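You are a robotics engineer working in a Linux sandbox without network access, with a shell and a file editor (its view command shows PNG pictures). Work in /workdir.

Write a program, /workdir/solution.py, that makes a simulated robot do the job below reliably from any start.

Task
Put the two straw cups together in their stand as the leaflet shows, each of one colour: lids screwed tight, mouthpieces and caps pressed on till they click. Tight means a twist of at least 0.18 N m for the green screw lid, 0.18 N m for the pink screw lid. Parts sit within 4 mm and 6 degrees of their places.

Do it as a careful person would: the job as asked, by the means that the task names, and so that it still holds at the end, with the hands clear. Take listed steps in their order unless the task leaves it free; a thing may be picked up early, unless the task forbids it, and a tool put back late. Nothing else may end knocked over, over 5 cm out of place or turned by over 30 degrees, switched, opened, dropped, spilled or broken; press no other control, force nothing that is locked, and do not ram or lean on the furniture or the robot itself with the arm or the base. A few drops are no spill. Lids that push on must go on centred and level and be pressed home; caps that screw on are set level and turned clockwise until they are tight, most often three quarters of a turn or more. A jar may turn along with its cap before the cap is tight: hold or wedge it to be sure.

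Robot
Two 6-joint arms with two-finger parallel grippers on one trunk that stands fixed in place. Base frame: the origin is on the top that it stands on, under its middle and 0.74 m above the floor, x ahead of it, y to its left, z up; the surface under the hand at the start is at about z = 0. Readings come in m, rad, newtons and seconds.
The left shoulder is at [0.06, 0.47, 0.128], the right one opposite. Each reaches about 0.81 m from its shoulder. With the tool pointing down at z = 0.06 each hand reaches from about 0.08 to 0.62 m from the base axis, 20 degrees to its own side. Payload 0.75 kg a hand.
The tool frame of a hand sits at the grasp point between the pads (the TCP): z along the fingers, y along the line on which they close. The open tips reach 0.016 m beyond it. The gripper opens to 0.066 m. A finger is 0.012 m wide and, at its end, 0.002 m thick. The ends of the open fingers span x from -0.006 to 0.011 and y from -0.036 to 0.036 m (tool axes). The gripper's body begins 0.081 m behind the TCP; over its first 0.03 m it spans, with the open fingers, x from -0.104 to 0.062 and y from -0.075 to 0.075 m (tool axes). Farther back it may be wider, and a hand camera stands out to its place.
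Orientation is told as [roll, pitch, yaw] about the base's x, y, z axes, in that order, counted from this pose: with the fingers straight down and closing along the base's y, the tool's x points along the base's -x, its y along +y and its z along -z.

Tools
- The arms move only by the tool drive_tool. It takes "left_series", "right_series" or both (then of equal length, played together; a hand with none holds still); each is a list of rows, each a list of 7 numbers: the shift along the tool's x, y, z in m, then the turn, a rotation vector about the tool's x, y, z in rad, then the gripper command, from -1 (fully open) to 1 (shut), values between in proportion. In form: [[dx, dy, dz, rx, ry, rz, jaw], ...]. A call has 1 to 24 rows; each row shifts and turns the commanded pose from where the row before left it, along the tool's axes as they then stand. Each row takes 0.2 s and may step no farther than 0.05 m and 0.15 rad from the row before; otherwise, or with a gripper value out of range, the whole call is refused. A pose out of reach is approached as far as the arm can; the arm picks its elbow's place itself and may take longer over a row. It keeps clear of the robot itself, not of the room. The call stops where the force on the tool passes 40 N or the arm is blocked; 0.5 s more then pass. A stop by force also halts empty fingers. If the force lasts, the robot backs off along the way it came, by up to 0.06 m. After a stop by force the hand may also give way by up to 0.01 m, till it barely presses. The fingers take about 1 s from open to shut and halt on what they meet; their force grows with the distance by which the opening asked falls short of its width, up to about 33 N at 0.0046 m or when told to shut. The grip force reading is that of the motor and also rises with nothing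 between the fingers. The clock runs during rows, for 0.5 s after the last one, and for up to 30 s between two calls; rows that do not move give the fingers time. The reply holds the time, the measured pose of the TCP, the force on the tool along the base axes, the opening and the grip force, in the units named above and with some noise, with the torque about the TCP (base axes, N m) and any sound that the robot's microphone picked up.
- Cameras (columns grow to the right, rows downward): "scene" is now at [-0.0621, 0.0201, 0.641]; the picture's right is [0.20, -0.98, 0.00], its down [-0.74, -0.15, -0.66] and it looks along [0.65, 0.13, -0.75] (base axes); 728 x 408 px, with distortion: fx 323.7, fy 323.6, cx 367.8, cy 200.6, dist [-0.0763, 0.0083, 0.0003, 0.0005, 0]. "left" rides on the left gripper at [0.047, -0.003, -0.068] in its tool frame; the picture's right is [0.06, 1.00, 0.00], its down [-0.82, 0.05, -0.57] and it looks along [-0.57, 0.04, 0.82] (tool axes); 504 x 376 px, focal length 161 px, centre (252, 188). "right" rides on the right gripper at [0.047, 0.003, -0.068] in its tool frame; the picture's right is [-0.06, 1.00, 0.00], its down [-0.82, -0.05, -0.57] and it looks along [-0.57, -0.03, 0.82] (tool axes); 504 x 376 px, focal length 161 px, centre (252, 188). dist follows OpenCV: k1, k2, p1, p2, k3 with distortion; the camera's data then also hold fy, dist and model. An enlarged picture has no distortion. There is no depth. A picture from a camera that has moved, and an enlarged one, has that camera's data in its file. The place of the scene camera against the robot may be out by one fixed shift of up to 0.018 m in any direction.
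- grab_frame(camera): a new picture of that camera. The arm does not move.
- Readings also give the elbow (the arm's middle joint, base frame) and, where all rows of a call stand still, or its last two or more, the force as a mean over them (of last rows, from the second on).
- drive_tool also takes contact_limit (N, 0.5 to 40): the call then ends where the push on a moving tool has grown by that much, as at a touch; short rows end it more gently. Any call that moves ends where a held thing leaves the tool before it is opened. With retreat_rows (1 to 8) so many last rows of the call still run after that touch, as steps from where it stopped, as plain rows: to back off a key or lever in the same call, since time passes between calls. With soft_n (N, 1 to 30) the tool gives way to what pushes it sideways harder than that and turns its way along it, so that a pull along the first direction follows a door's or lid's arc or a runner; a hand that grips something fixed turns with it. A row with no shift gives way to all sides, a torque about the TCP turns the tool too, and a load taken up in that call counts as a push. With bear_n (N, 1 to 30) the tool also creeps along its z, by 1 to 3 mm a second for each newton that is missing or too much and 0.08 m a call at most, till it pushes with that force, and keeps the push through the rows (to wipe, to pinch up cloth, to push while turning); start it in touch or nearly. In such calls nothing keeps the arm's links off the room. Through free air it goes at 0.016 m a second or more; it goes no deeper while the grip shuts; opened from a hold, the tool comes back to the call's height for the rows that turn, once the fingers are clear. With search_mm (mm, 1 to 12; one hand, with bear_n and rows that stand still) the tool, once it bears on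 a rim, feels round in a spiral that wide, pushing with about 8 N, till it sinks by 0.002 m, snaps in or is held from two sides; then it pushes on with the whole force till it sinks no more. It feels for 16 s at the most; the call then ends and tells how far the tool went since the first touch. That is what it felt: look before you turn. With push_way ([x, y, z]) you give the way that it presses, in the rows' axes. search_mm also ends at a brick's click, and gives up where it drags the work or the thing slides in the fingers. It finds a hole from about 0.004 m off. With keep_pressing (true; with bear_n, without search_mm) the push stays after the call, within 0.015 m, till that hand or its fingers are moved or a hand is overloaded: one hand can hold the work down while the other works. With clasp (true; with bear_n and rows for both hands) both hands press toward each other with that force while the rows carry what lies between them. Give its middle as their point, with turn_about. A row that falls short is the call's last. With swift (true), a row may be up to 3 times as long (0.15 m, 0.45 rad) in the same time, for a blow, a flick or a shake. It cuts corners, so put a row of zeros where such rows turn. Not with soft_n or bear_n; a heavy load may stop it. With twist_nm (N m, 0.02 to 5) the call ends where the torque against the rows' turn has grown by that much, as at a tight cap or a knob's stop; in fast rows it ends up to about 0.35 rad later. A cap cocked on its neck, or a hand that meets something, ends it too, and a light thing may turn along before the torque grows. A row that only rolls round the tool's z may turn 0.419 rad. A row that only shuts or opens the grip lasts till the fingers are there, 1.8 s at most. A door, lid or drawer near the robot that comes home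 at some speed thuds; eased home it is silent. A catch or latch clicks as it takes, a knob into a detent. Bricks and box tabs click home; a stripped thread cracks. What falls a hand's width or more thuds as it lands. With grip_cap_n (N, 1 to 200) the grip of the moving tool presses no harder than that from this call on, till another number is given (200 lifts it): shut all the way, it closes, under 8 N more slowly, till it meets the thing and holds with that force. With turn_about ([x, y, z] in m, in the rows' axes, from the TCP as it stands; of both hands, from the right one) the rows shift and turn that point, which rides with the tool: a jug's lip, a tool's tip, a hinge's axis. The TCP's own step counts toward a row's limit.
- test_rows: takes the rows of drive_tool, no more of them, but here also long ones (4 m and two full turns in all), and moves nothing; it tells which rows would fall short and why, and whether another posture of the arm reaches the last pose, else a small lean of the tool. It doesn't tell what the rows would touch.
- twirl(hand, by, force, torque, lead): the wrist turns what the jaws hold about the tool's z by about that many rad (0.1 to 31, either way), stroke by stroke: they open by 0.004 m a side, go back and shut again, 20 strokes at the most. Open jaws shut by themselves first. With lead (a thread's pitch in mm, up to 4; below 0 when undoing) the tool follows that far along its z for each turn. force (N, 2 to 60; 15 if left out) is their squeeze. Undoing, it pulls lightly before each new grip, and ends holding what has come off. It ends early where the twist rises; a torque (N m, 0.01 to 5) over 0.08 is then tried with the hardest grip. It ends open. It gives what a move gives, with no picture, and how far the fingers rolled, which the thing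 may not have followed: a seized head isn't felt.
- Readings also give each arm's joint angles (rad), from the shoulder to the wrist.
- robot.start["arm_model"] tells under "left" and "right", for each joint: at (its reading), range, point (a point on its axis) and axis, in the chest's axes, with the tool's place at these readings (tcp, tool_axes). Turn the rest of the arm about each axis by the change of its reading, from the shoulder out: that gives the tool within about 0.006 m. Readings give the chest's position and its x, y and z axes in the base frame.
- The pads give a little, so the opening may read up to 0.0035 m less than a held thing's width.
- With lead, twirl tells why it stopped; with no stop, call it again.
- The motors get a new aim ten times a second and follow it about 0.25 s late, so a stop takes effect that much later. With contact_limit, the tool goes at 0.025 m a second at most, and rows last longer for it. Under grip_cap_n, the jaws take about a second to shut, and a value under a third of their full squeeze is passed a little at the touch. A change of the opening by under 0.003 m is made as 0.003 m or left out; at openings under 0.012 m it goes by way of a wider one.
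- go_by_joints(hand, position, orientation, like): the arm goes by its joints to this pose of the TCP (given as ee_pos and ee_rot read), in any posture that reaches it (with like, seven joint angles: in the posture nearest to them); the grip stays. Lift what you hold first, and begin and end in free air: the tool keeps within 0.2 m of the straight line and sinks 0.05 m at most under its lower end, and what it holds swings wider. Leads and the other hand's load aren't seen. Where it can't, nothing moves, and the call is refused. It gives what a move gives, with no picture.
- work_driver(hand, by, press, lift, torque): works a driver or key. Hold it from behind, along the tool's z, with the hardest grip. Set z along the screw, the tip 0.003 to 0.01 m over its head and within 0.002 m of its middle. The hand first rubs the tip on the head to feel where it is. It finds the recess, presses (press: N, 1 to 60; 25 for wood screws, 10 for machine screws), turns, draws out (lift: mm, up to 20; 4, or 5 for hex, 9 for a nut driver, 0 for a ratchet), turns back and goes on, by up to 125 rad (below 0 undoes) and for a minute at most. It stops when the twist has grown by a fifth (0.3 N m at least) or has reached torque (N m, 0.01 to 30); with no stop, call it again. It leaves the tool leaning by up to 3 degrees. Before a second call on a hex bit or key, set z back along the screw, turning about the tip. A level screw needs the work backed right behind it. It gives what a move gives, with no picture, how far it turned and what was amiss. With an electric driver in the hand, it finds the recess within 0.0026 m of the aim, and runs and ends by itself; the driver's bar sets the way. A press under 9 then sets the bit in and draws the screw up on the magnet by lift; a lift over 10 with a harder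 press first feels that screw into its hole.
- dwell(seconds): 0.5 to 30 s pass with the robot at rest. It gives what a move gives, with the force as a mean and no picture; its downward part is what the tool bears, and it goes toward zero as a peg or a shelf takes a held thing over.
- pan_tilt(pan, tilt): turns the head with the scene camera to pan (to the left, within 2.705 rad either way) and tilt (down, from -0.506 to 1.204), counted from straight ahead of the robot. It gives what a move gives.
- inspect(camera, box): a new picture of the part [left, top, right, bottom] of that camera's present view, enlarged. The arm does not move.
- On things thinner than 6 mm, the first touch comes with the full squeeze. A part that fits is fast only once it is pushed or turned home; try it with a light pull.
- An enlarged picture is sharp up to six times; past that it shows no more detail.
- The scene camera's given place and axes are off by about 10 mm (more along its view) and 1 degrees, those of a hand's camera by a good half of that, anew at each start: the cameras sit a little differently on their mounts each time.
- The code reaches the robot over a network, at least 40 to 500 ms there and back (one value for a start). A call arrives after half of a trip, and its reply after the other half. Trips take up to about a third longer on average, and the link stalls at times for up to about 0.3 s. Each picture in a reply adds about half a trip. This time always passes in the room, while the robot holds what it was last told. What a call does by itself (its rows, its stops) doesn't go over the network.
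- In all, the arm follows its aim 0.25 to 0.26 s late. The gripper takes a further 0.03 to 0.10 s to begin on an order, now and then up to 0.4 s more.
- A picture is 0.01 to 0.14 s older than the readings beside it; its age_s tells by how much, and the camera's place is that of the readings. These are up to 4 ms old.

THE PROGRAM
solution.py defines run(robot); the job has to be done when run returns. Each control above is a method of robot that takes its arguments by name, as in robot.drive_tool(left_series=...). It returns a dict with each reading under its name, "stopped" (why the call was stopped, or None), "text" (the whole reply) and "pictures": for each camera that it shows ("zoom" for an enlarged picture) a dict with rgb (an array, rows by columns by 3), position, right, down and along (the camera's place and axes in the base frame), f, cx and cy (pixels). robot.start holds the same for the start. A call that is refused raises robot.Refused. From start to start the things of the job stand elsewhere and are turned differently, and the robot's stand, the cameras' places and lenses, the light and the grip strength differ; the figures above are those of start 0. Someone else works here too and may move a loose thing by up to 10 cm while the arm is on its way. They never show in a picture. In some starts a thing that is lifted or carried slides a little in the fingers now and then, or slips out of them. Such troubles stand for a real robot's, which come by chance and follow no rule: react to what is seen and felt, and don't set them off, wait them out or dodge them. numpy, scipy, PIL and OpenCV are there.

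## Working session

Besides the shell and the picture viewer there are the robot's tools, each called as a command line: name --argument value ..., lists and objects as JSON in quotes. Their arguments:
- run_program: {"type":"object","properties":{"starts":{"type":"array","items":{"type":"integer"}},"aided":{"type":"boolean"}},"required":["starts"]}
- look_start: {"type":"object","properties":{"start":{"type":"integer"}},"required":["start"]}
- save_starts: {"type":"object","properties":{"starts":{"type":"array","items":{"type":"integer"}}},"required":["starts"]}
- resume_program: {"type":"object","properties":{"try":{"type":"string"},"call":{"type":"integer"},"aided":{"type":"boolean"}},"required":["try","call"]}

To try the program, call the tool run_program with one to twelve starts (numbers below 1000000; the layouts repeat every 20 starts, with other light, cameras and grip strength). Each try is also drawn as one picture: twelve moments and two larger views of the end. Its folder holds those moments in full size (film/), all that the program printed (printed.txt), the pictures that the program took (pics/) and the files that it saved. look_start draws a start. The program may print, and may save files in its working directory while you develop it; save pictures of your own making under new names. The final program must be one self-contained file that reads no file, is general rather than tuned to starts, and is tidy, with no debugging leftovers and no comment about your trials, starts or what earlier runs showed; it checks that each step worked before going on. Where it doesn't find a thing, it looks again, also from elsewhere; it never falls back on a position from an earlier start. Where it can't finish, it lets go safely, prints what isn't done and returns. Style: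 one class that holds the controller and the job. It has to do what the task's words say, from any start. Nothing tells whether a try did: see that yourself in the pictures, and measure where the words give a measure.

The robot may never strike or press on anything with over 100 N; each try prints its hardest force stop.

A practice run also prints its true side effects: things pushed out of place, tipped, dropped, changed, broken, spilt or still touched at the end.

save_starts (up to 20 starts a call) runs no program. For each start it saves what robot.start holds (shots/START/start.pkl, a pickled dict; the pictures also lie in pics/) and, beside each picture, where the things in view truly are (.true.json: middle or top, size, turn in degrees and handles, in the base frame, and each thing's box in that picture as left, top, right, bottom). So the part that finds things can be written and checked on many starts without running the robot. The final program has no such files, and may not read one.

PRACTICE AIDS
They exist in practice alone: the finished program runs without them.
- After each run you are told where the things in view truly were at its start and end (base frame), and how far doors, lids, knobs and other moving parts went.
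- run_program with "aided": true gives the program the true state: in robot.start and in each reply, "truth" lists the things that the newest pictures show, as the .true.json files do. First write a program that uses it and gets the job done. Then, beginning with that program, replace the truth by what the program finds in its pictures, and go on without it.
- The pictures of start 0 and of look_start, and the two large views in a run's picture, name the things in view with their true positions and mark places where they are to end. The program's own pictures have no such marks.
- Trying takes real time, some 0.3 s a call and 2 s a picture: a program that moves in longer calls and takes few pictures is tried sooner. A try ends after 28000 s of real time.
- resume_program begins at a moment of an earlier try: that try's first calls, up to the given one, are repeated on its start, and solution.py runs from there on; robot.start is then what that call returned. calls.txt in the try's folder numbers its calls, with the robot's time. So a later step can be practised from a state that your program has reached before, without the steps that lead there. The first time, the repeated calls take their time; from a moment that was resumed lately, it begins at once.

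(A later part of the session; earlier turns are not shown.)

```bash
cd /workdir && sed -n 421,800p src/g_job.py
```

```text
        x, y = np.mgrid[0.1:0.33:0.015, -0.3:0.31:0.02].reshape(2, -1)
        inside = np.min((0.135, 0.36) - np.abs(apply(inverse(self.board.pose), np.c_[x, y, 0 * x])[:, :2]), 1)
        spots, radius = np.c_[x, y, 9 * MM * (inside > 0)], part.shape.radius
        space = clearance(spots + EZ * 0.01, 0, without(self.frame + self.fixtures[1:] + self.located(), part), 0.1)
        worth = np.where((np.abs(inside) > 0.7 * radius) & (space > radius), space - 0.1 * np.abs(y), -np.inf)
        for _ in range(3):
            if np.isfinite(worth.max()):
                spot = spots[worth.argmax()]
                worth[norm(spots - spot) < 0.12] = -np.inf
                yield from (nudged(T, spot) for T in resting_poses(part.kind, STOPOVER_TILTS[part.kind])[::4])

    def plan(self, part, aside=False, margin=MARGIN):
        """The arm, the grip and the tool pose for taking the part, and a stopover if it needs one."""
        grips = grips_for(part.kind)
        own, holds = np.array([grip.cost for grip in grips]), [grip.held for grip in grips]
        taking, tools = self.ways(part, part.pose, grips, self.arms, self.lift_for(part), margin=margin)
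        taking += [1.5 * part.misses.count(grip.width) for grip in grips]
        taking += own + self.random.uniform(0, 0.3 * max(part.tries - 2, 0), taking.shape)
        seating, _ = self.ways_to_seat(part, holds, self.arms, 0.1)
        best, stopover = taking + (np.inf if aside else seating), None
        for T in self.stopovers(part):
            if best.min() <= taking.min() + (5 if stopover is None else 7):
                break
            there, _ = self.ways(part, T, holds, self.arms)
            total = taking + there + min((own + there + seating).min(), 30 + 10 * tilt_of(T)) + 3
            if total.min() < best.min():
                best, stopover = total, T
        if np.isinf(best.min()):
            return None
        a, g = np.unravel_index(best.argmin(), best.shape)
        note("plan", part.name, self.arms[a].side, best.min(), own[g], taking[a, g], seating[a, g], "tilt", 180 - tilt_of(tools[a, g]) / DEG, 180 - tilt_of(holds[g].tool) / DEG, "" if stopover is None else ("STOPOVER", stopover[:3, 3], tilt_of(stopover) / DEG), grips[g].width / MM, grips[g].gap / MM, grips[g].skew)
        return Record(part=part, arm=self.arms[a], grip=grips[g], tool=tools[a, g], stopover=stopover, failures=0)

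    def fetch(self, part):
        """Picks up the part or, where another one is in the way, that one."""
        nearby = [item for item in without(self.loose_parts(), part) if item.pose is not None
                  and norm(middle_of(item) - middle_of(part)) < item.shape.radius + part.shape.radius + 0.02]
        for margin in (MARGIN, 0, -MARGIN):
            for item in [part] + sorted(nearby, key=lambda item: norm(middle_of(item) - middle_of(part))):
                errand = self.plan(item, item is not part, margin)
                if errand:
                    return self.pick(errand)
        part.pose = None
        raise RuntimeError(f"no hand can get at the {part.name}")

    def aim(self, errand):
        """Brings the open hand before the part and measures it from there; corrects the errand's tool pose."""
        part, arm, before = errand.part, errand.arm, errand.part.pose
        arm.jaw = jaw_for(errand.grip.gap)
        self.go_to(arm, errand.tool @ pose(p=-EZ * BACK_OFF))
        views = [self.close_view(None, middle_of(part), part.shape.radius + 0.03), self.hand_view(arm)]
        self.measure(arm, views, part, lying(part, 1.5), 1.5)
        tool = part.pose @ inverse(before) @ errand.tool
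        moved = difference(tool, errand.tool)
        planned, room = room_around(arm, joints_for(inverse(arm.base) @ [errand.tool, tool]), errand.grip.gap,
                                    self.obstacles(arm, part))
        note("  pick moved", moved / np.repeat([MM, DEG], 3), planned / MM, room / MM)
        if not borne_out(part, 0.72, 0.2):
            part.ghosts.append(apply(before, part.shape.centre))
            part.pose = None
            self.take_stock(views[1], [part])
            raise RuntimeError(f"the {part.name} is gone")
        if norm(moved[:3]) > 9 * MM or norm(moved[3:]) > 12 * DEG or room < min(planned - 1.5 * MM, MARGIN):
            raise RuntimeError(f"the {part.name} has moved")
        errand.tool = tool

    def pick(self, errand):
        part, arm, grip = errand.part, errand.arm, errand.grip
        self.aim(errand)
        for back, speed in ((0.02, 0.5), (0.005, 0.25)):
            target = errand.tool @ pose(p=-EZ * back)
            self.slide(arm, target, speed)
            if norm(difference(target, arm.pose)[:3]) > 9 * MM:
                part.misses.append(grip.width)
                raise RuntimeError(f"something is in the way to the {part.name}")
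        self.settle(arm, nudged(errand.tool, EZ * MM))
        self.set_gap(arm, 0, grip_cap_n=JOINTS[part.kind].squeeze)
        note("  gripped", arm.gap / MM, grip.width / MM, arm.squeeze)
        part.misses.append(grip.width)
        if not 0.5 * grip.width < arm.gap < grip.width + 3 * MM:
            raise RuntimeError(f"the fingers missed the {part.name}")
        arm.load, arm.hold, arm.errand, part.carrier = part, inverse(grip.held.tool), errand, arm
        part.squash = np.clip(1 - (arm.gap + 1.3 * MM) / grip.width, 0, 14 * JOINTS[part.kind].give)
        self.slide(arm, nudged(arm.pose, EZ * self.lift_for(part)), 0.4)
        part.misses.pop()
        return arm

    def look_at_load(self, arm):
        part = arm.load
        view = self.close_view(arm, middle_of(part), part.shape.radius + 0.025)
        if not self.measure(arm, [view], part, pinched(part), 3):
            raise RuntimeError(f"the {part.name} isn't in the fingers as it should be")
        note("  in hand", difference(arm.hold @ arm.errand.grip.held.tool @ pose(p=PAD), pose(p=PAD)) / np.repeat([MM, DEG], 3), part.squash * 100.)

    # ------------------------------------------------------------------------ putting it on

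    def deliver(self, arm):
        """Takes the held part to its seat if this grip allows that, else to a stopover."""
        self.look_at_load(arm)
        part, errand = arm.load, arm.errand
        holds = [Record(tool=inverse(arm.hold), gap=errand.grip.held.gap, skew=0)]
        cost, tools = self.ways_to_seat(part, holds, [arm])
        if np.isfinite(cost[0, 0]) and errand.stopover is None:
            self.go_to(arm, nudged(tools[0, 0], EZ * JOINTS[part.kind].rise))
            return self.insert(arm)
        for T in chain([] if errand.stopover is None else [errand.stopover], self.stopovers(part)):
            cost, tools = self.ways(part, nudged(T, EZ * 2 * MM), holds, [arm])
            if np.isfinite(cost[0, 0]):
                return self.put_down(arm, nudged(tools[0, 0], -EZ * 2 * MM))
        return self.put_down(arm, errand.tool)

    def put_down(self, arm, tool):
        note("put down", arm.load.name, tool[:3, 3] / MM)
        self.go_to(arm, nudged(tool, EZ * 0.05))
        self.slide(arm, nudged(tool, EZ * 5 * MM), 0.3)
        self.settle(arm, tool)
        self.let_go(arm, arm.errand.grip.held.gap)
        self.back_off(arm)

    def hold_above_seat(self, arm, height):
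        return nudged(self.seat_of(arm.load), EZ * height) @ inverse(arm.hold)

    def lower(self, arm, height, step):
        """Lowers the held part along its mate's axis to a height above its seat, or till it is held up."""
        part, heights = arm.load, [np.inf, np.inf]
        meeting = self.off_seat(part).meeting
        for _ in range(40):
            error = apply(self.seat_of(part), meeting) + EZ * height - apply(part.pose, meeting)
            heights.append(-error[2])
            stalled = heights[-3] - heights[-1] < 0.6 * step and self.strain(arm) > 10 * MM
            note("  lower", error / MM, self.strain(arm) / MM, self.reply[f"{arm.side}_contact_force"])
            if heights[-1] < 0.6 * MM or stalled or arm.push > 12 or self.strain(arm) > 16 * MM:
                break
            self.creep(arm, np.r_[0.8 * error[:2], -step * (norm(error[:2]) < 1.5 * MM)])

    def insert(self, arm):
        """Centres the held part just above its mate, lowers it on and lets go."""
        part, fitting = arm.load, JOINTS[arm.load.kind]
        inside = max(fitting.entry - 5 * MM, 0)
        off = self.look_at_seat(arm, part, 3)
        for _ in range(4):
            if off.angle > 10 * DEG:
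                raise RuntimeError(f"the {part.name} has turned in the fingers")
            self.slide(arm, self.hold_above_seat(arm, fitting.entry + 12 * MM), 0.3)
            for height, step in ((fitting.entry + 3 * MM, 1.8 * MM), (inside, 1.2 * MM), (0, 2 * MM)):
                off = self.look_at_seat(arm, part, 1.5)
                if off.above > inside + 2.2 * MM and (step == 2 * MM or off.angle > 3 * DEG or off.beside > 4 * MM):
                    break
                self.lower(arm, height, step)
            else:
                self.let_go(arm, arm.errand.grip.held.gap)
                self.back_off(arm)
                return self.look_at_seat(arm, part, 2)
        raise RuntimeError(f"the {part.name} doesn't go on")

    # ------------------------------------------------------------------------ making it fast

    def over(self, arm, part, lean, roll):
        """The tool pose that sets the fingertips on the part, leaning away from the shoulder."""
        height = BEARINGS[part.kind][0] * MM if part.kind in BEARINGS else part.shape.points[:, 2].max() + 0.01
        spot = np.r_[self.seat_of(part)[:2, 3], part.pose[2, 3] + height]
        x, y, _ = spot - arm.shoulder
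        R = about(EZ, np.arctan2(y, x)) @ about(EY, -lean) @ DOWN @ about(EZ, roll)
        return pose(R, spot) @ pose(p=(-PAD[0] * (part.kind != LID), 0, -TIP))

    def come_over(self, part, roll):
        """Brings the nearer hand over the part, as upright as its reach allows; returns it and its lean."""
        arm = min(self.arms, key=lambda arm: norm(arm.shoulder - part.pose[:3, 3]))
        for lean in np.arange(0, 1 if part.kind == LID else 30, 4) * DEG:
            above = nudged(self.over(arm, part, lean, roll), EZ * 0.012)
            if joint_room(joints_for(inverse(arm.stand) @ above)) > 0.2:
                break
        self.park(self.other(arm))
        arm.jaw = jaw_for((BEARINGS[part.kind][1] + 8) * MM if part.kind in BEARINGS else WIDEST)
        self.go_to(arm, self.over(arm, part, lean + 10 * DEG, roll) @ pose(p=-EZ * BACK_OFF))
        self.look_at_seat(arm, part, 2)
        return arm, lean

    def bear_on(self, arm, part, lean, roll):
        """Sets the fingertips gently on the part."""
        self.slide(arm, nudged(self.over(arm, part, lean, roll), EZ * 0.012), 0.3)
        self.look_at_seat(arm, part, 1.5)
        target = self.over(arm, part, lean, roll)
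        self.settle(arm, nudged(target, EZ * 4 * MM))
        self.set_gap(arm, BEARINGS[part.kind][1] * MM, grip_cap_n=28)
        self.settle(arm, target)

    def press(self, arm, force, place):
        """Raises the downward push to so many newtons, or till something clicks, keeping the hand over its place."""
        for _ in range(24):
            if arm.push > force - 1 or self.clicked:
                break
            order = links(joints_for(arm.order) + np.clip(0.7 * (force - arm.push), 1, 4) * lead_for_push(arm.q))[2]
            self.play(arm, [nudged(order, (apply(place, PAD) - apply(arm.pose, PAD)) * (0.5, 0.5, 0))])
            note("  press", (apply(place, PAD) - apply(arm.pose, PAD)) / MM, self.reply[f"{arm.side}_contact_force"], arm.gap / MM)

    def relax(self, arm):
        """Takes all strain off the joints."""
        slack = difference(links(arm.reading)[2], arm.order)
        self.play(arm, [nudged(arm.order, *(slack * share).reshape(2, 3)) for share in (0.33, 0.67, 1)])

    def roll(self, arm, angle, pitch=0.0):
        """Turns the hand clockwise, following a thread of that pitch."""
        angles = np.linspace(0, angle, 2 + int(abs(angle) / 0.3))[1:]
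        self.play(arm, [nudged(arm.order @ pose(about(EZ, a)), -EZ * pitch * a / 2 / np.pi) for a in angles])
        note("  roll", arm.q[5], arm.twist, arm.push)

    def look_at_handles(self, colour):
        """Finds how the cup has turned with its ring; returns the clockwise turn that sets the handles straight."""
        ring = self.named(colour, RING)
        view = self.close_view(None, middle_of(ring), 0.08)
        trials = [placed(ring, nudged(ring.pose, turn=EZ * angle * DEG)) for angle in range(0, 180, 10)]
        for trial in trials:
            fit([(view, [trial], self.scenery(view, ring))], [(trial, stiffness(0.3, (0.2, 0.2, 6)))], (14, 6, 4))
        ring.pose = max(trials, key=lambda trial: (trial.match.outline - 0.6) * trial.match.outer).pose
        note("  handles", difference(ring.pose, self.seat_of(ring))[5] / DEG, [round((t.match.outline - 0.6) * t.match.outer) for t in trials])
        return difference(ring.pose, self.seat_of(ring))[5]

    def tighten(self, arm):
        """Turns on in small steps, pressing so that the cup doesn't turn along; True once the lid is tight."""
        place, force = arm.pose, 22
        for _ in range(80):
            if arm.twist >= TIGHT or arm.q[5] > JOINT_HIGH[5] - 0.1:
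                break
            force = force if arm.twist < 0.12 else np.clip(force + 1, 26, 32)
            with suppress(RuntimeError):  # a stop by force only eases the push
                self.press(arm, force, place)
                self.roll(arm, 0.08 if arm.twist < 0.12 else 0.04)
        return arm.twist >= TIGHT

    def straighten(self, arm, colour):
        """Turns the cup, which the hand holds from above, till its handles lie along the stand."""
        for _ in range(4):
            askew = self.look_at_handles(colour)
            if abs(askew) < 1.2 * DEG:
                break
            self.roll(arm, askew - np.pi * np.sign(askew) * (abs(arm.q[5] + askew) > JOINT_HIGH[5]))

    def screw_on(self, lid):
        """Runs the lid down its thread in strokes, tightens it, and turns the cup till the handles are straight."""
        first, last = JOINT_LOW[5] + 0.1, JOINT_HIGH[5] - 0.05
        arm, lean = self.come_over(lid, first)
        loose = THREAD * np.clip(1.25 + self.off_seat(lid).above / JOINTS[LID].travel, 0, 1)
        for _ in range(4):
            self.bear_on(arm, lid, lean, first)
            self.set_gap(arm, 0)
            self.press(arm, 11, arm.pose)
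            stroke = min(loose, last - first)
            self.roll(arm, stroke, PITCH)
            loose, lid.pose = loose - stroke, nudged(lid.pose, -EZ * PITCH * stroke / 2 / np.pi)
            is_tight = self.tighten(arm)
            self.relax(arm)
            if is_tight:
                break
            self.set_gap(arm, BEARINGS[LID][1] * MM)
            self.slide(arm, nudged(arm.pose, EZ * 0.012), 0.3)
            self.roll(arm, first - arm.q[5])
            self.look_at_handles(lid.colour)
        else:
            raise RuntimeError(f"the {lid.name} doesn't get tight")
        self.straighten(arm, lid.colour)
        self.set_gap(arm, BEARINGS[LID][1] * MM)
        self.back_off(arm)
        if self.look_at_seat(arm, lid, 2).above > 1.5 * MM - JOINTS[LID].travel:
            raise RuntimeError(f"the {lid.name} hasn't gone down its thread")

    def press_home(self, part):
        arm, lean = self.come_over(part, 0)
        self.bear_on(arm, part, lean, 0)
        self.press(arm, 33, self.over(arm, part, lean, 0))
        self.relax(arm)
        self.set_gap(arm, 0.024)
        self.back_off(arm)
        travel = JOINTS[part.kind].travel
        if self.clicked:
            part.pose = nudged(self.seat_of(part), -EZ * travel)
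        if self.look_at_seat(arm, part, 3).above + travel > (3 * MM if self.clicked else travel / 4):
            self.clicked = False
            raise RuntimeError(f"the {part.name} hasn't clicked")

    def finish(self, cap):
        """Turns the finished cup back by its cap if the pressing has left its handles askew."""
        if abs(self.look_at_handles(cap.colour)) > 2.5 * DEG:
            arm, lean = self.come_over(cap, 0)
            self.set_gap(arm, 0.06)
            target = self.over(arm, cap, lean, 0) @ pose(p=EZ * 0.028)
            self.slide(arm, target, 0.3)
            self.settle(arm, target)
            self.set_gap(arm, 0, grip_cap_n=JOINTS[CAP].squeeze)
            self.straighten(arm, cap.colour)
            self.set_gap(arm, 0.06)
            self.back_off(arm)
            self.look_at_seat(arm, cap, 2)

    # ------------------------------------------------------------------------ the steps

    def prepare(self):
        for arm in self.arms:
            self.park(arm)
        self.take_stock(self.find_workplace(), self.parts)
        for arm in self.arms:
            self.learn_arm(arm)

    def advance(self, part):
        """One go at a part: finds it, puts it on and makes it fast."""
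        holder = next((arm for arm in self.arms if arm.load), None)
        if holder:
            self.deliver(holder)
        elif part.seated:
            self.come_over(part, 0)
        else:
            self.clicked = False
            self.survey()
            if part.pose is None:
                self.search(part)
            self.deliver(self.fetch(part))
        if part.seated:
            checkpoint(self)
            if part.kind == LID:
                self.screw_on(part)
            elif part.kind in PUSH_FITS and not self.clicked:
                self.press_home(part)
            if part.kind == CAP:
                self.finish(part)
            part.done, part.carrier = True, None if part.kind == CUP else self.named(part.colour, CUP)

    def recover(self, arm):
        """Brings a hand back into free air after a setback; a part that is on its mate stays there."""
        part = arm.load
        if part and not self.is_on_seat(part):
            arm.errand.failures += 1
            off, rise = self.off_seat(part), JOINTS[part.kind].rise
            if off.beside < 0.03 and off.above < rise - 0.01:
                self.slide(arm, nudged(arm.pose, EZ * (rise - off.above)), 0.3)
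            if arm.errand.failures > 2:
                self.put_down(arm, nudged(arm.errand.tool, EZ * 2 * MM))
        elif part or room_around(arm, arm.q[None], arm.gap, self.obstacles(arm))[0] < 0.015:
            self.relax(arm)
            self.let_go(arm, arm.gap + 0.016)
            if part:
                part.seated = True
            self.back_off(arm)

    def next_part(self):
        """The first part in the leaflet's order that isn't done, unless its cup has been given up."""
        given_up = {part.colour for part in self.parts if not part.done and part.tries >= TRIES}
        return next((part for part in self.parts if not part.done and part.colour not in given_up), None)

    def assemble(self):
        while part := self.next_part():
            checkpoint(self)
            part.tries += 1
            try:
                self.advance(part)
            except RuntimeError as setback:
                note("TROUBLE", setback)
                part.setback = setback
                for arm in self.arms:
                    with suppress(RuntimeError):
                        self.recover(arm)

    def run(self):
        try:
            self.prepare()
            self.assemble()
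        except RuntimeError as setback:
            print(f"Can't begin: {setback}.")
        for arm in self.arms:
            with suppress(RuntimeError):
                if arm.load:
                    self.put_down(arm, arm.errand.tool)
                self.park(arm)
        for part in self.parts:
            if not part.done:
                print(f"Not done: the {part.name} ({part.setback}).")


def run(robot):
    StrawCupJob(robot).run()
```

```bash
cd /workdir && cat src/c_vision.py
```

```text
# ---------------------------------------------------------------------------- vision

def camera_pose(picture):
    u, _, vt = np.linalg.svd(np.c_[picture["right"], picture["down"], picture["along"]])
    return pose(u @ vt, picture["position"])


def colour_maps(image):
    """How green and how pink each pixel is, from 0 to 1; wood and greys are neither."""
    logs = cv2.log(image + 10)
    red, blue = logs[..., 0] - logs[..., 1], logs[..., 2] - logs[..., 1]
    magenta = 0.85 * red + 0.52 * blue
    green = np.minimum(-magenta - 0.12, 1.5 * (-red - 0.02)) / 0.16
    pink = np.minimum(magenta - 0.12, blue + 0.30) / 0.12
    return np.clip(np.dstack([green, pink]), 0, 1)


def view_of(picture, body, mount=None):
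    """A picture whose camera sits at mount on body, a record with a pose."""
    image = cv2.GaussianBlur(picture["rgb"].astype(np.float32), (0, 0), 0.8)
    return Record(layers=np.dstack([np.sqrt(image + 4), colour_maps(image)]), f=picture["f"],
                  centre=np.array([picture["cx"], picture["cy"]]) - 0.5,
                  size=np.array(image.shape[1::-1]), body=body,
                  mount=pose() if mount is None else mount)


def eye_of(view):
    return view.body.pose @ view.mount


def project(view, points):
    """Pixels and depths of points."""
    local = apply(inverse(eye_of(view)), points)
    depth = local[..., 2:]
    return view.centre + view.f * local[..., :2] / np.maximum(depth, 5 * MM), depth[..., 0]


def rays(view, pixels):
    flat = (np.asarray(pixels, float) - view.centre) / view.f
    return unit(np.concatenate([flat, np.ones_like(flat[..., :1])], -1)) @ eye_of(view)[:3, :3].T


def on_level(view, pixels, height):
    """Where the rays through the pixels meet a level plane."""
    eye, ray = eye_of(view)[:3, 3], rays(view, pixels)
    return eye + ray * ((height - eye[2]) / np.minimum(ray[..., 2:], -1e-3))


def hit_cones(cones, eye, ray):
    axis, (r0, z0, r1, z1) = cones[:, 3:6], cones[:, 6:10].T
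    start = eye - cones[:, :3]
    height = np.sum(start * axis, 1)
    start = start - height[:, None] * axis
    slope = (r1 - r0) / (z1 - z0)
    radius = r0 + slope * (height - z0)
    climb = ray @ axis.T
    a = 1 - climb ** 2 * (1 + slope ** 2) + 1e-15
    b = ray @ start.T - climb * (slope * radius)
    square = b * b - a * (np.sum(start ** 2, 1) - radius ** 2)
    t = (-b - np.sqrt(np.abs(square)) * np.sign(z1 - z0)) / a
    share = (height - z0 + t * climb) / (z1 - z0)
    t[(square < 0) | (np.abs(share - 0.5) > 0.5) | (t < 0)] = np.inf
    k = t.argmin(1)
    t = t[np.arange(len(ray)), k]
    point = eye + ray * np.minimum(t, 9)[:, None] - cones[k, :3]
    outward = unit(point - np.sum(point * axis[k], 1)[:, None] * axis[k])
    return t, outward * cones[k, 10:11] + axis[k] * cones[k, 11:12]


def hit_block(planes, eye, ray):
    rate = ray @ planes[:, :3].T + 1e-15
    t = -(planes[:, :3] @ eye + planes[:, 3]) / rate
    entry = np.where(rate < 0, t, -np.inf)
    first = entry.max(1)
    met = (first < np.where(rate > 0, t, np.inf).min(1)) & (first > 0)
    return np.where(met, first, np.inf), planes[entry.argmax(1), :3]


def cast(things, eye, ray):
    """Distance, index of the thing (-1 for none) and surface normal where each ray first hits."""
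    distance, index, normal = np.full(len(ray), np.inf), np.full(len(ray), -1), np.zeros_like(ray)
    for i, item in enumerate(things):
        form, R = item.shape, item.pose[:3, :3]
        middle = apply(item.pose, form.centre) - eye
        beyond = middle @ middle - form.radius ** 2
        near = np.flatnonzero(ray @ middle > (np.sqrt(beyond) if beyond > 0 else -9))
        if not len(near):
            continue
        back = inverse(squashed(item))
        aim = ray[near] @ back[:3, :3].T
        local = apply(back, eye), unit(aim)
        hits = [hit_block(b.planes, *local) for b in form.blocks]
        if len(form.cones):
            hits.append(hit_cones(form.cones, *local))
        for t, facing in hits:
            t /= norm(aim)
            closer = t < distance[near]
            k = near[closer]
            distance[k], index[k], normal[k] = t[closer], i, facing[closer] @ R.T
    return distance, index, normal


def spread(counts):
    """Item numbers and evenly spaced shares for so many samples of each item."""
    counts = np.asarray(counts, int)
    item = np.repeat(np.arange(len(counts)), counts)
    return item, (np.arange(len(item)) - (np.cumsum(counts) - counts)[item] + 0.5) / counts[item]


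def contour(item, view, spacing):
    """Rows of point, tangent, outward direction and silhouette flag along a thing's edges."""
    form, T = item.shape, squashed(item)
    eye = apply(inverse(T), eye_of(view)[:3, 3])
    step = max(spacing * norm(form.centre - eye) / view.f, 0.8 * MM)
    rows = []

    def creases(points, tangents, first, second):
        sight = eye - points
        front = np.sum(first * sight, 1) > 0, np.sum(second * sight, 1) > 0
        outline = front[0] != front[1]
        keep = outline | front[0] & (np.sum(first * second, 1) < 0.8)
        rows.append(np.c_[points, tangents, unit(first + second), outline][keep])

    if len(form.cones):
        k, share = spread(np.clip(2 * np.pi * form.circles[:, 9] / step, 6, 90))
        c, angle = form.circles[k], 2 * np.pi * share[:, None]
        axis = c[:, 3:6]
        out = c[:, 6:9] * np.cos(angle) + np.cross(axis, c[:, 6:9]) * np.sin(angle)
        creases(c[:, :3] + out * c[:, 9:10] + axis * c[:, 10:11], np.cross(axis, out),
                out * c[:, 11:12] + axis * c[:, 12:13], out * c[:, 13:14] + axis * c[:, 14:15])
        k, share = spread(np.minimum(norm(form.cones[:, 8:10] - form.cones[:, 6:8]) / step + 0.5, 30))
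        c = form.cones[k]
        axis, offset = c[:, 3:6], eye - c[:, :3]
        height = np.sum(offset * axis, 1)
        offset = offset - height[:, None] * axis
        cosine = (c[:, 10] * c[:, 6] + c[:, 11] * (c[:, 7] - height)) / (c[:, 10] * norm(offset) + 1e-12)
        keep, cosine = (np.abs(cosine) < 1) & (c[:, 10] > 0), np.clip(cosine, -1, 1)[:, None]
        run = c[:, 8:10] - c[:, 6:8]
        at = c[:, 6:8] + run * share[:, None]
        for side in (1, -1):
            out = unit(offset) * cosine + np.cross(axis, unit(offset)) * side * np.sqrt(1 - cosine ** 2)
            rows.append(np.c_[c[:, :3] + out * at[:, :1] + axis * at[:, 1:],
                              unit(out * run[:, :1] + axis * run[:, 1:]),
                              out * c[:, 10:11] + axis * c[:, 11:12], keep][keep])
    for solid in form.blocks:
        k, share = spread(np.clip(norm(solid.edges[:, 3:6] - solid.edges[:, :3]) / step, 1, 60))
        e = solid.edges[k]
        creases(e[:, :3] + (e[:, 3:6] - e[:, :3]) * share[:, None], unit(e[:, 3:6] - e[:, :3]),
                e[:, 6:9], e[:, 9:12])
    rows = np.vstack(rows)
    return np.c_[apply(T, rows[:, :3]), rows[:, 3:6] @ T[:3, :3].T, rows[:, 6:9] @ T[:3, :3].T, rows[:, 9]]


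def expected_edges(view, matched, others, spacing):
    """The points on the matched things where the picture should show an edge."""
    rows = np.vstack([np.c_[c, np.full(len(c), i)]
                      for i, c in enumerate(contour(item, view, spacing) for item in matched)])
    pixel, depth = project(view, rows[:, :3])
    inside = (depth > 0.02) & np.all((pixel > 4) & (pixel < view.size - 5), 1)
    rows, pixel = rows[inside], pixel[inside]
    everything, eye = matched + others, eye_of(view)[:3, 3]
    sight = rows[:, :3] + rows[:, 6:9] * 0.05 * MM - eye
    visible = cast(everything, eye, unit(sight))[0] > norm(sight) - 1.5 * MM
    rows, pixel = rows[visible], pixel[visible]
    across = unit(project(view, rows[:, :3] + rows[:, 3:6] * 1e-4)[0] - pixel)[:, ::-1] * (1, -1)
    outward = project(view, rows[:, :3] + rows[:, 6:9] * 1e-4)[0] - pixel
    across *= np.where(np.sum(across * outward, 1) < 0, -1, 1)[:, None]
    beside = pixel + across * np.array([-2.2, -0.4, 0.4, 2.5])[:, None, None]
    _, index, normal = cast(everything, eye, rays(view, beside.reshape(-1, 2)))
    index, normal = index.reshape(4, -1), normal.reshape(4, -1, 3)
    palette = list(COLOURS) + ["wood", "white", "black", None]
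    codes = np.array([palette.index(t.colour) for t in everything] + [len(palette)])
    owner = rows[:, 10].astype(int)
    own = codes[index] == codes[owner]
    clear = np.all(codes[index] != palette.index(None), 0)
    border = own[0] & own[1] & ~own[2] & ~own[3] & (rows[:, 9] > 0)
    alike = np.sum(normal[:-1] * normal[1:], -1) > 0.8
    shading = own.all(0) & alike[0] & alike[2] & ~alike[1]
    keep = clear & (border | shading)
    hue = np.where(border & (codes[owner] < len(COLOURS)), codes[owner], -1)
    return Record(point=rows[keep, :3], pixel=pixel[keep], across=across[keep], owner=owner[keep],
                  hue=hue[keep], border=border[keep])


def sample(layers, pixels):
    pixels = pixels.astype(np.float32)
    return cv2.remap(layers, pixels[..., 0], pixels[..., 1], cv2.INTER_LINEAR,
                     borderMode=cv2.BORDER_REPLICATE)


def seen_edges(view, edges, reach):
    """Up to three offsets across each expected edge at which the picture has one (inf for none)."""
    if not len(edges.pixel):
        return np.zeros((0, 3))
    steps = np.arange(-reach - 3, reach + 4)
    line = edges.pixel[:, None] + edges.across[:, None] * steps[:, None]
    along = edges.across[:, None, ::-1] * (1.5, -1.5)
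    strip = sum(sample(view.layers, line + k * along) for k in (-1, 0, 1)) / 3
    coloured = edges.hue[:, None] >= 0
    change = strip[:, 3:-1, :3] - strip[:, 1:-3, :3]
    slope = np.hypot(norm(change), 3 * coloured * (change @ (0.85, -1.37, 0.52)))
    tint = strip[np.arange(len(strip)), :, 3 + np.maximum(edges.hue, 0)]
    drop = (tint[:, :-4] - tint[:, 4:])[:, 1:-1]
    before, here, after = slope[:, :-2], slope[:, 1:-1], slope[:, 2:]
    tinted = (drop > 0.2) | (drop > -0.1) & (here > 1) & (tint[:, :reach + 2].max(1, keepdims=True) > 0.3)
    peak = (here >= before) & (here > after) & np.where(coloured, tinted, here > 0.3)
    strength = np.where(peak, np.where(coloured, (drop + 0.15) * here, here), 0)
    offset = steps[3:-3] + (before - after) / (2 * (before - 2 * here + after) - 1e-9)
    best = np.argsort(-strength, 1)[:, :3]
    strength = np.take_along_axis(strength, best, 1)
    return np.where(strength > 0.3 * strength[:, :1], np.take_along_axis(offset, best, 1), np.inf)


def edge_rates(view, edges, matched, bodies):
    """How far each edge moves across itself, in pixels, as the bodies shift, turn and are squashed."""
    eye = eye_of(view)
    local = apply(inverse(eye), edges.point)
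    slant = -np.sum(edges.across * local[:, :2], 1) / local[:, 2]
    push = np.c_[edges.across, slant] @ eye[:3, :3].T * (view.f / local[:, 2:])
    columns = [np.zeros((len(push), 0))]
    for body in bodies:
        rides = np.array([item is body or item.carrier is body for item in matched], float)
        sign = rides[edges.owner] - (view.body is body)
        hand = (getattr(body, "carrier", None) or body).pose
        pinch = (hand[:3, 3] - edges.point) @ hand[:3, 1] * (push @ hand[:3, 1])
        columns.append(np.c_[push, np.cross(edges.point - body.pose[:3, 3], push), pinch] * sign[:, None])
    return np.hstack(columns), norm(push)


def nearest(offsets, expected):
    return offsets[np.arange(len(offsets)), np.abs(offsets - expected[:, None]).argmin(1)]


def stiffness(shift, turn, squash=1e-8):
    """Information matrix for a pose known to so many mm and degrees along the base axes."""
    return np.diag(1 / np.r_[np.broadcast_to(shift, 3) * MM, np.broadcast_to(turn, 3) * DEG, squash] ** 2)


def pinched(item):
    """Information matrix for a held part, which can slide and pivot between the pads."""
    hand, change = item.carrier.pose, np.eye(7)
    change[:3, :3] = change[3:6, 3:6] = hand[:3, :3].T
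    change[:3, 3:6] = hand[:3, :3].T @ np.cross(np.eye(3), item.pose[:3, 3] - apply(hand, PAD))
    return change.T @ stiffness((1, 0.4, 1), (0.8, 2, 0.8), JOINTS[item.kind].give) @ change


def lying(item, play):
    """Information matrix for a part at rest, whose height and tilt have little play."""
    change = np.eye(7)
    change[:3, 3:6] = np.cross(np.eye(3), item.pose[:3, 3] - middle_of(item))
    return change.T @ stiffness((2, 2, 0.15 * play), (1.2 * play, 1.2 * play, 4)) @ change


def fit(sights, free, reaches=(10, 5, 3), spacing=7):
    """Moves the free bodies till the matched things' edges lie on those of the pictures.

    sights lists (view, matched things, other things); free lists (body, prior information).
    Each matched thing gets a match record that tells how much of its outline and its inner edges
    was found. Returns the covariance of the free poses.
    """
    bodies, size = [body for body, _ in free], 7 * len(free)
    prior, total = block_diag(*(information for _, information in free)), np.zeros(size)
    things = list({id(t): t for _, matched, others in sights for t in matched + others}.values())
    for reach in reaches:
        parts = []
        for view, matched, others in sights:
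            edges = expected_edges(view, matched, others, spacing)
            rates, scale = edge_rates(view, edges, matched, bodies)
            crowd = np.maximum(np.bincount(edges.owner, minlength=1)[edges.owner] / 40, 1)
            parts.append((rates, seen_edges(view, edges, reach), np.hypot(0.4, scale * 0.1 * MM),
                          np.where(edges.hue >= 0, 1, 0.5) / crowd, edges.border,
                          np.array([id(t) for t in matched])[edges.owner]))
        rates, offsets, noise, trust, border, owner = (np.concatenate(p) for p in zip(*parts))
        step = np.zeros(size)
        for width in np.geomspace(reach / 2, max(reach / 6, 1), 6):
            target = np.clip(nearest(offsets, rates @ step), -1e3, 1e3)
            miss = (target - rates @ step) / np.maximum(width, 2 * noise)
            weighted = rates.T * (trust / (1 + miss ** 2) ** 2 / np.maximum(noise, width / 3) ** 2)
            information = prior + weighted @ rates
            step = np.linalg.solve(information, weighted @ target - prior @ total)
        total += step
        moves = {}
        for (body, stiff), change in zip(free, step.reshape(-1, 7)):
            moves[id(body)] = nudged(body.pose, change[:3], change[3:6]) @ inverse(body.pose)
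            body.pose = moves[id(body)] @ body.pose
            if stiff[6, 6] < 1e12:
                body.squash = np.clip(body.squash + change[6], 0, 0.4)
        for item in things:
            if id(item.carrier) in moves:
                item.pose = moves[id(item.carrier)] @ item.pose
    found = np.abs(nearest(offsets, rates @ step) - rates @ step) < 3.2 * noise
    for item in (t for _, matched, _ in sights for t in matched):
        outer, inner = (owner == id(item)) & border, (owner == id(item)) & ~border
        item.match = Record(outline=found[outer].sum() / max(outer.sum(), 1), outer=outer.sum(),
                            detail=found[inner].sum() / max(inner.sum(), 1), inner=inner.sum(),
                            share=found[outer | inner].sum() / max((outer | inner).sum(), 1),
                            count=found[outer | inner].sum(),
                            worth=np.sum(found[outer] - 0.6) + 0.6 * np.sum(found[inner] - 0.5))
    return inverse(information)


def borne_out(item, outline, detail):
    """Whether about these shares of a fitted thing's outline and inner edges were found."""
    match = item.match
    return (match.outline - outline) * match.outer > -3 and (match.detail - detail) * match.inner > -6


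def best_shift(view, matched, others, reach):
    """The shift in pixels that best lays the things' coloured outlines on the picture's."""
    edges = expected_edges(view, matched, others, 6)
    keep = np.flatnonzero(edges.hue >= 0)
    keep = keep[::1 + len(keep) // 300]
    if not len(keep):
        return np.zeros(2)
    steps = np.linspace(-reach, reach, 31)
    shifts = np.stack(np.meshgrid(steps, steps), -1).reshape(-1, 2)
    score = -0.08 * len(keep) * norm(shifts / reach) ** 2
    for hue in np.unique(edges.hue[keep]):
        k = keep[edges.hue[keep] == hue]
        tint = cv2.GaussianBlur(view.layers[..., 3 + hue], (0, 0), reach / 18)
        for side in (1, -1):
            spots = edges.pixel[k] - side * edges.across[k] * reach / 14
            score += side * sample(tint, spots[:, None] + shifts).sum(0)
    return shifts[score.argmax()]
```

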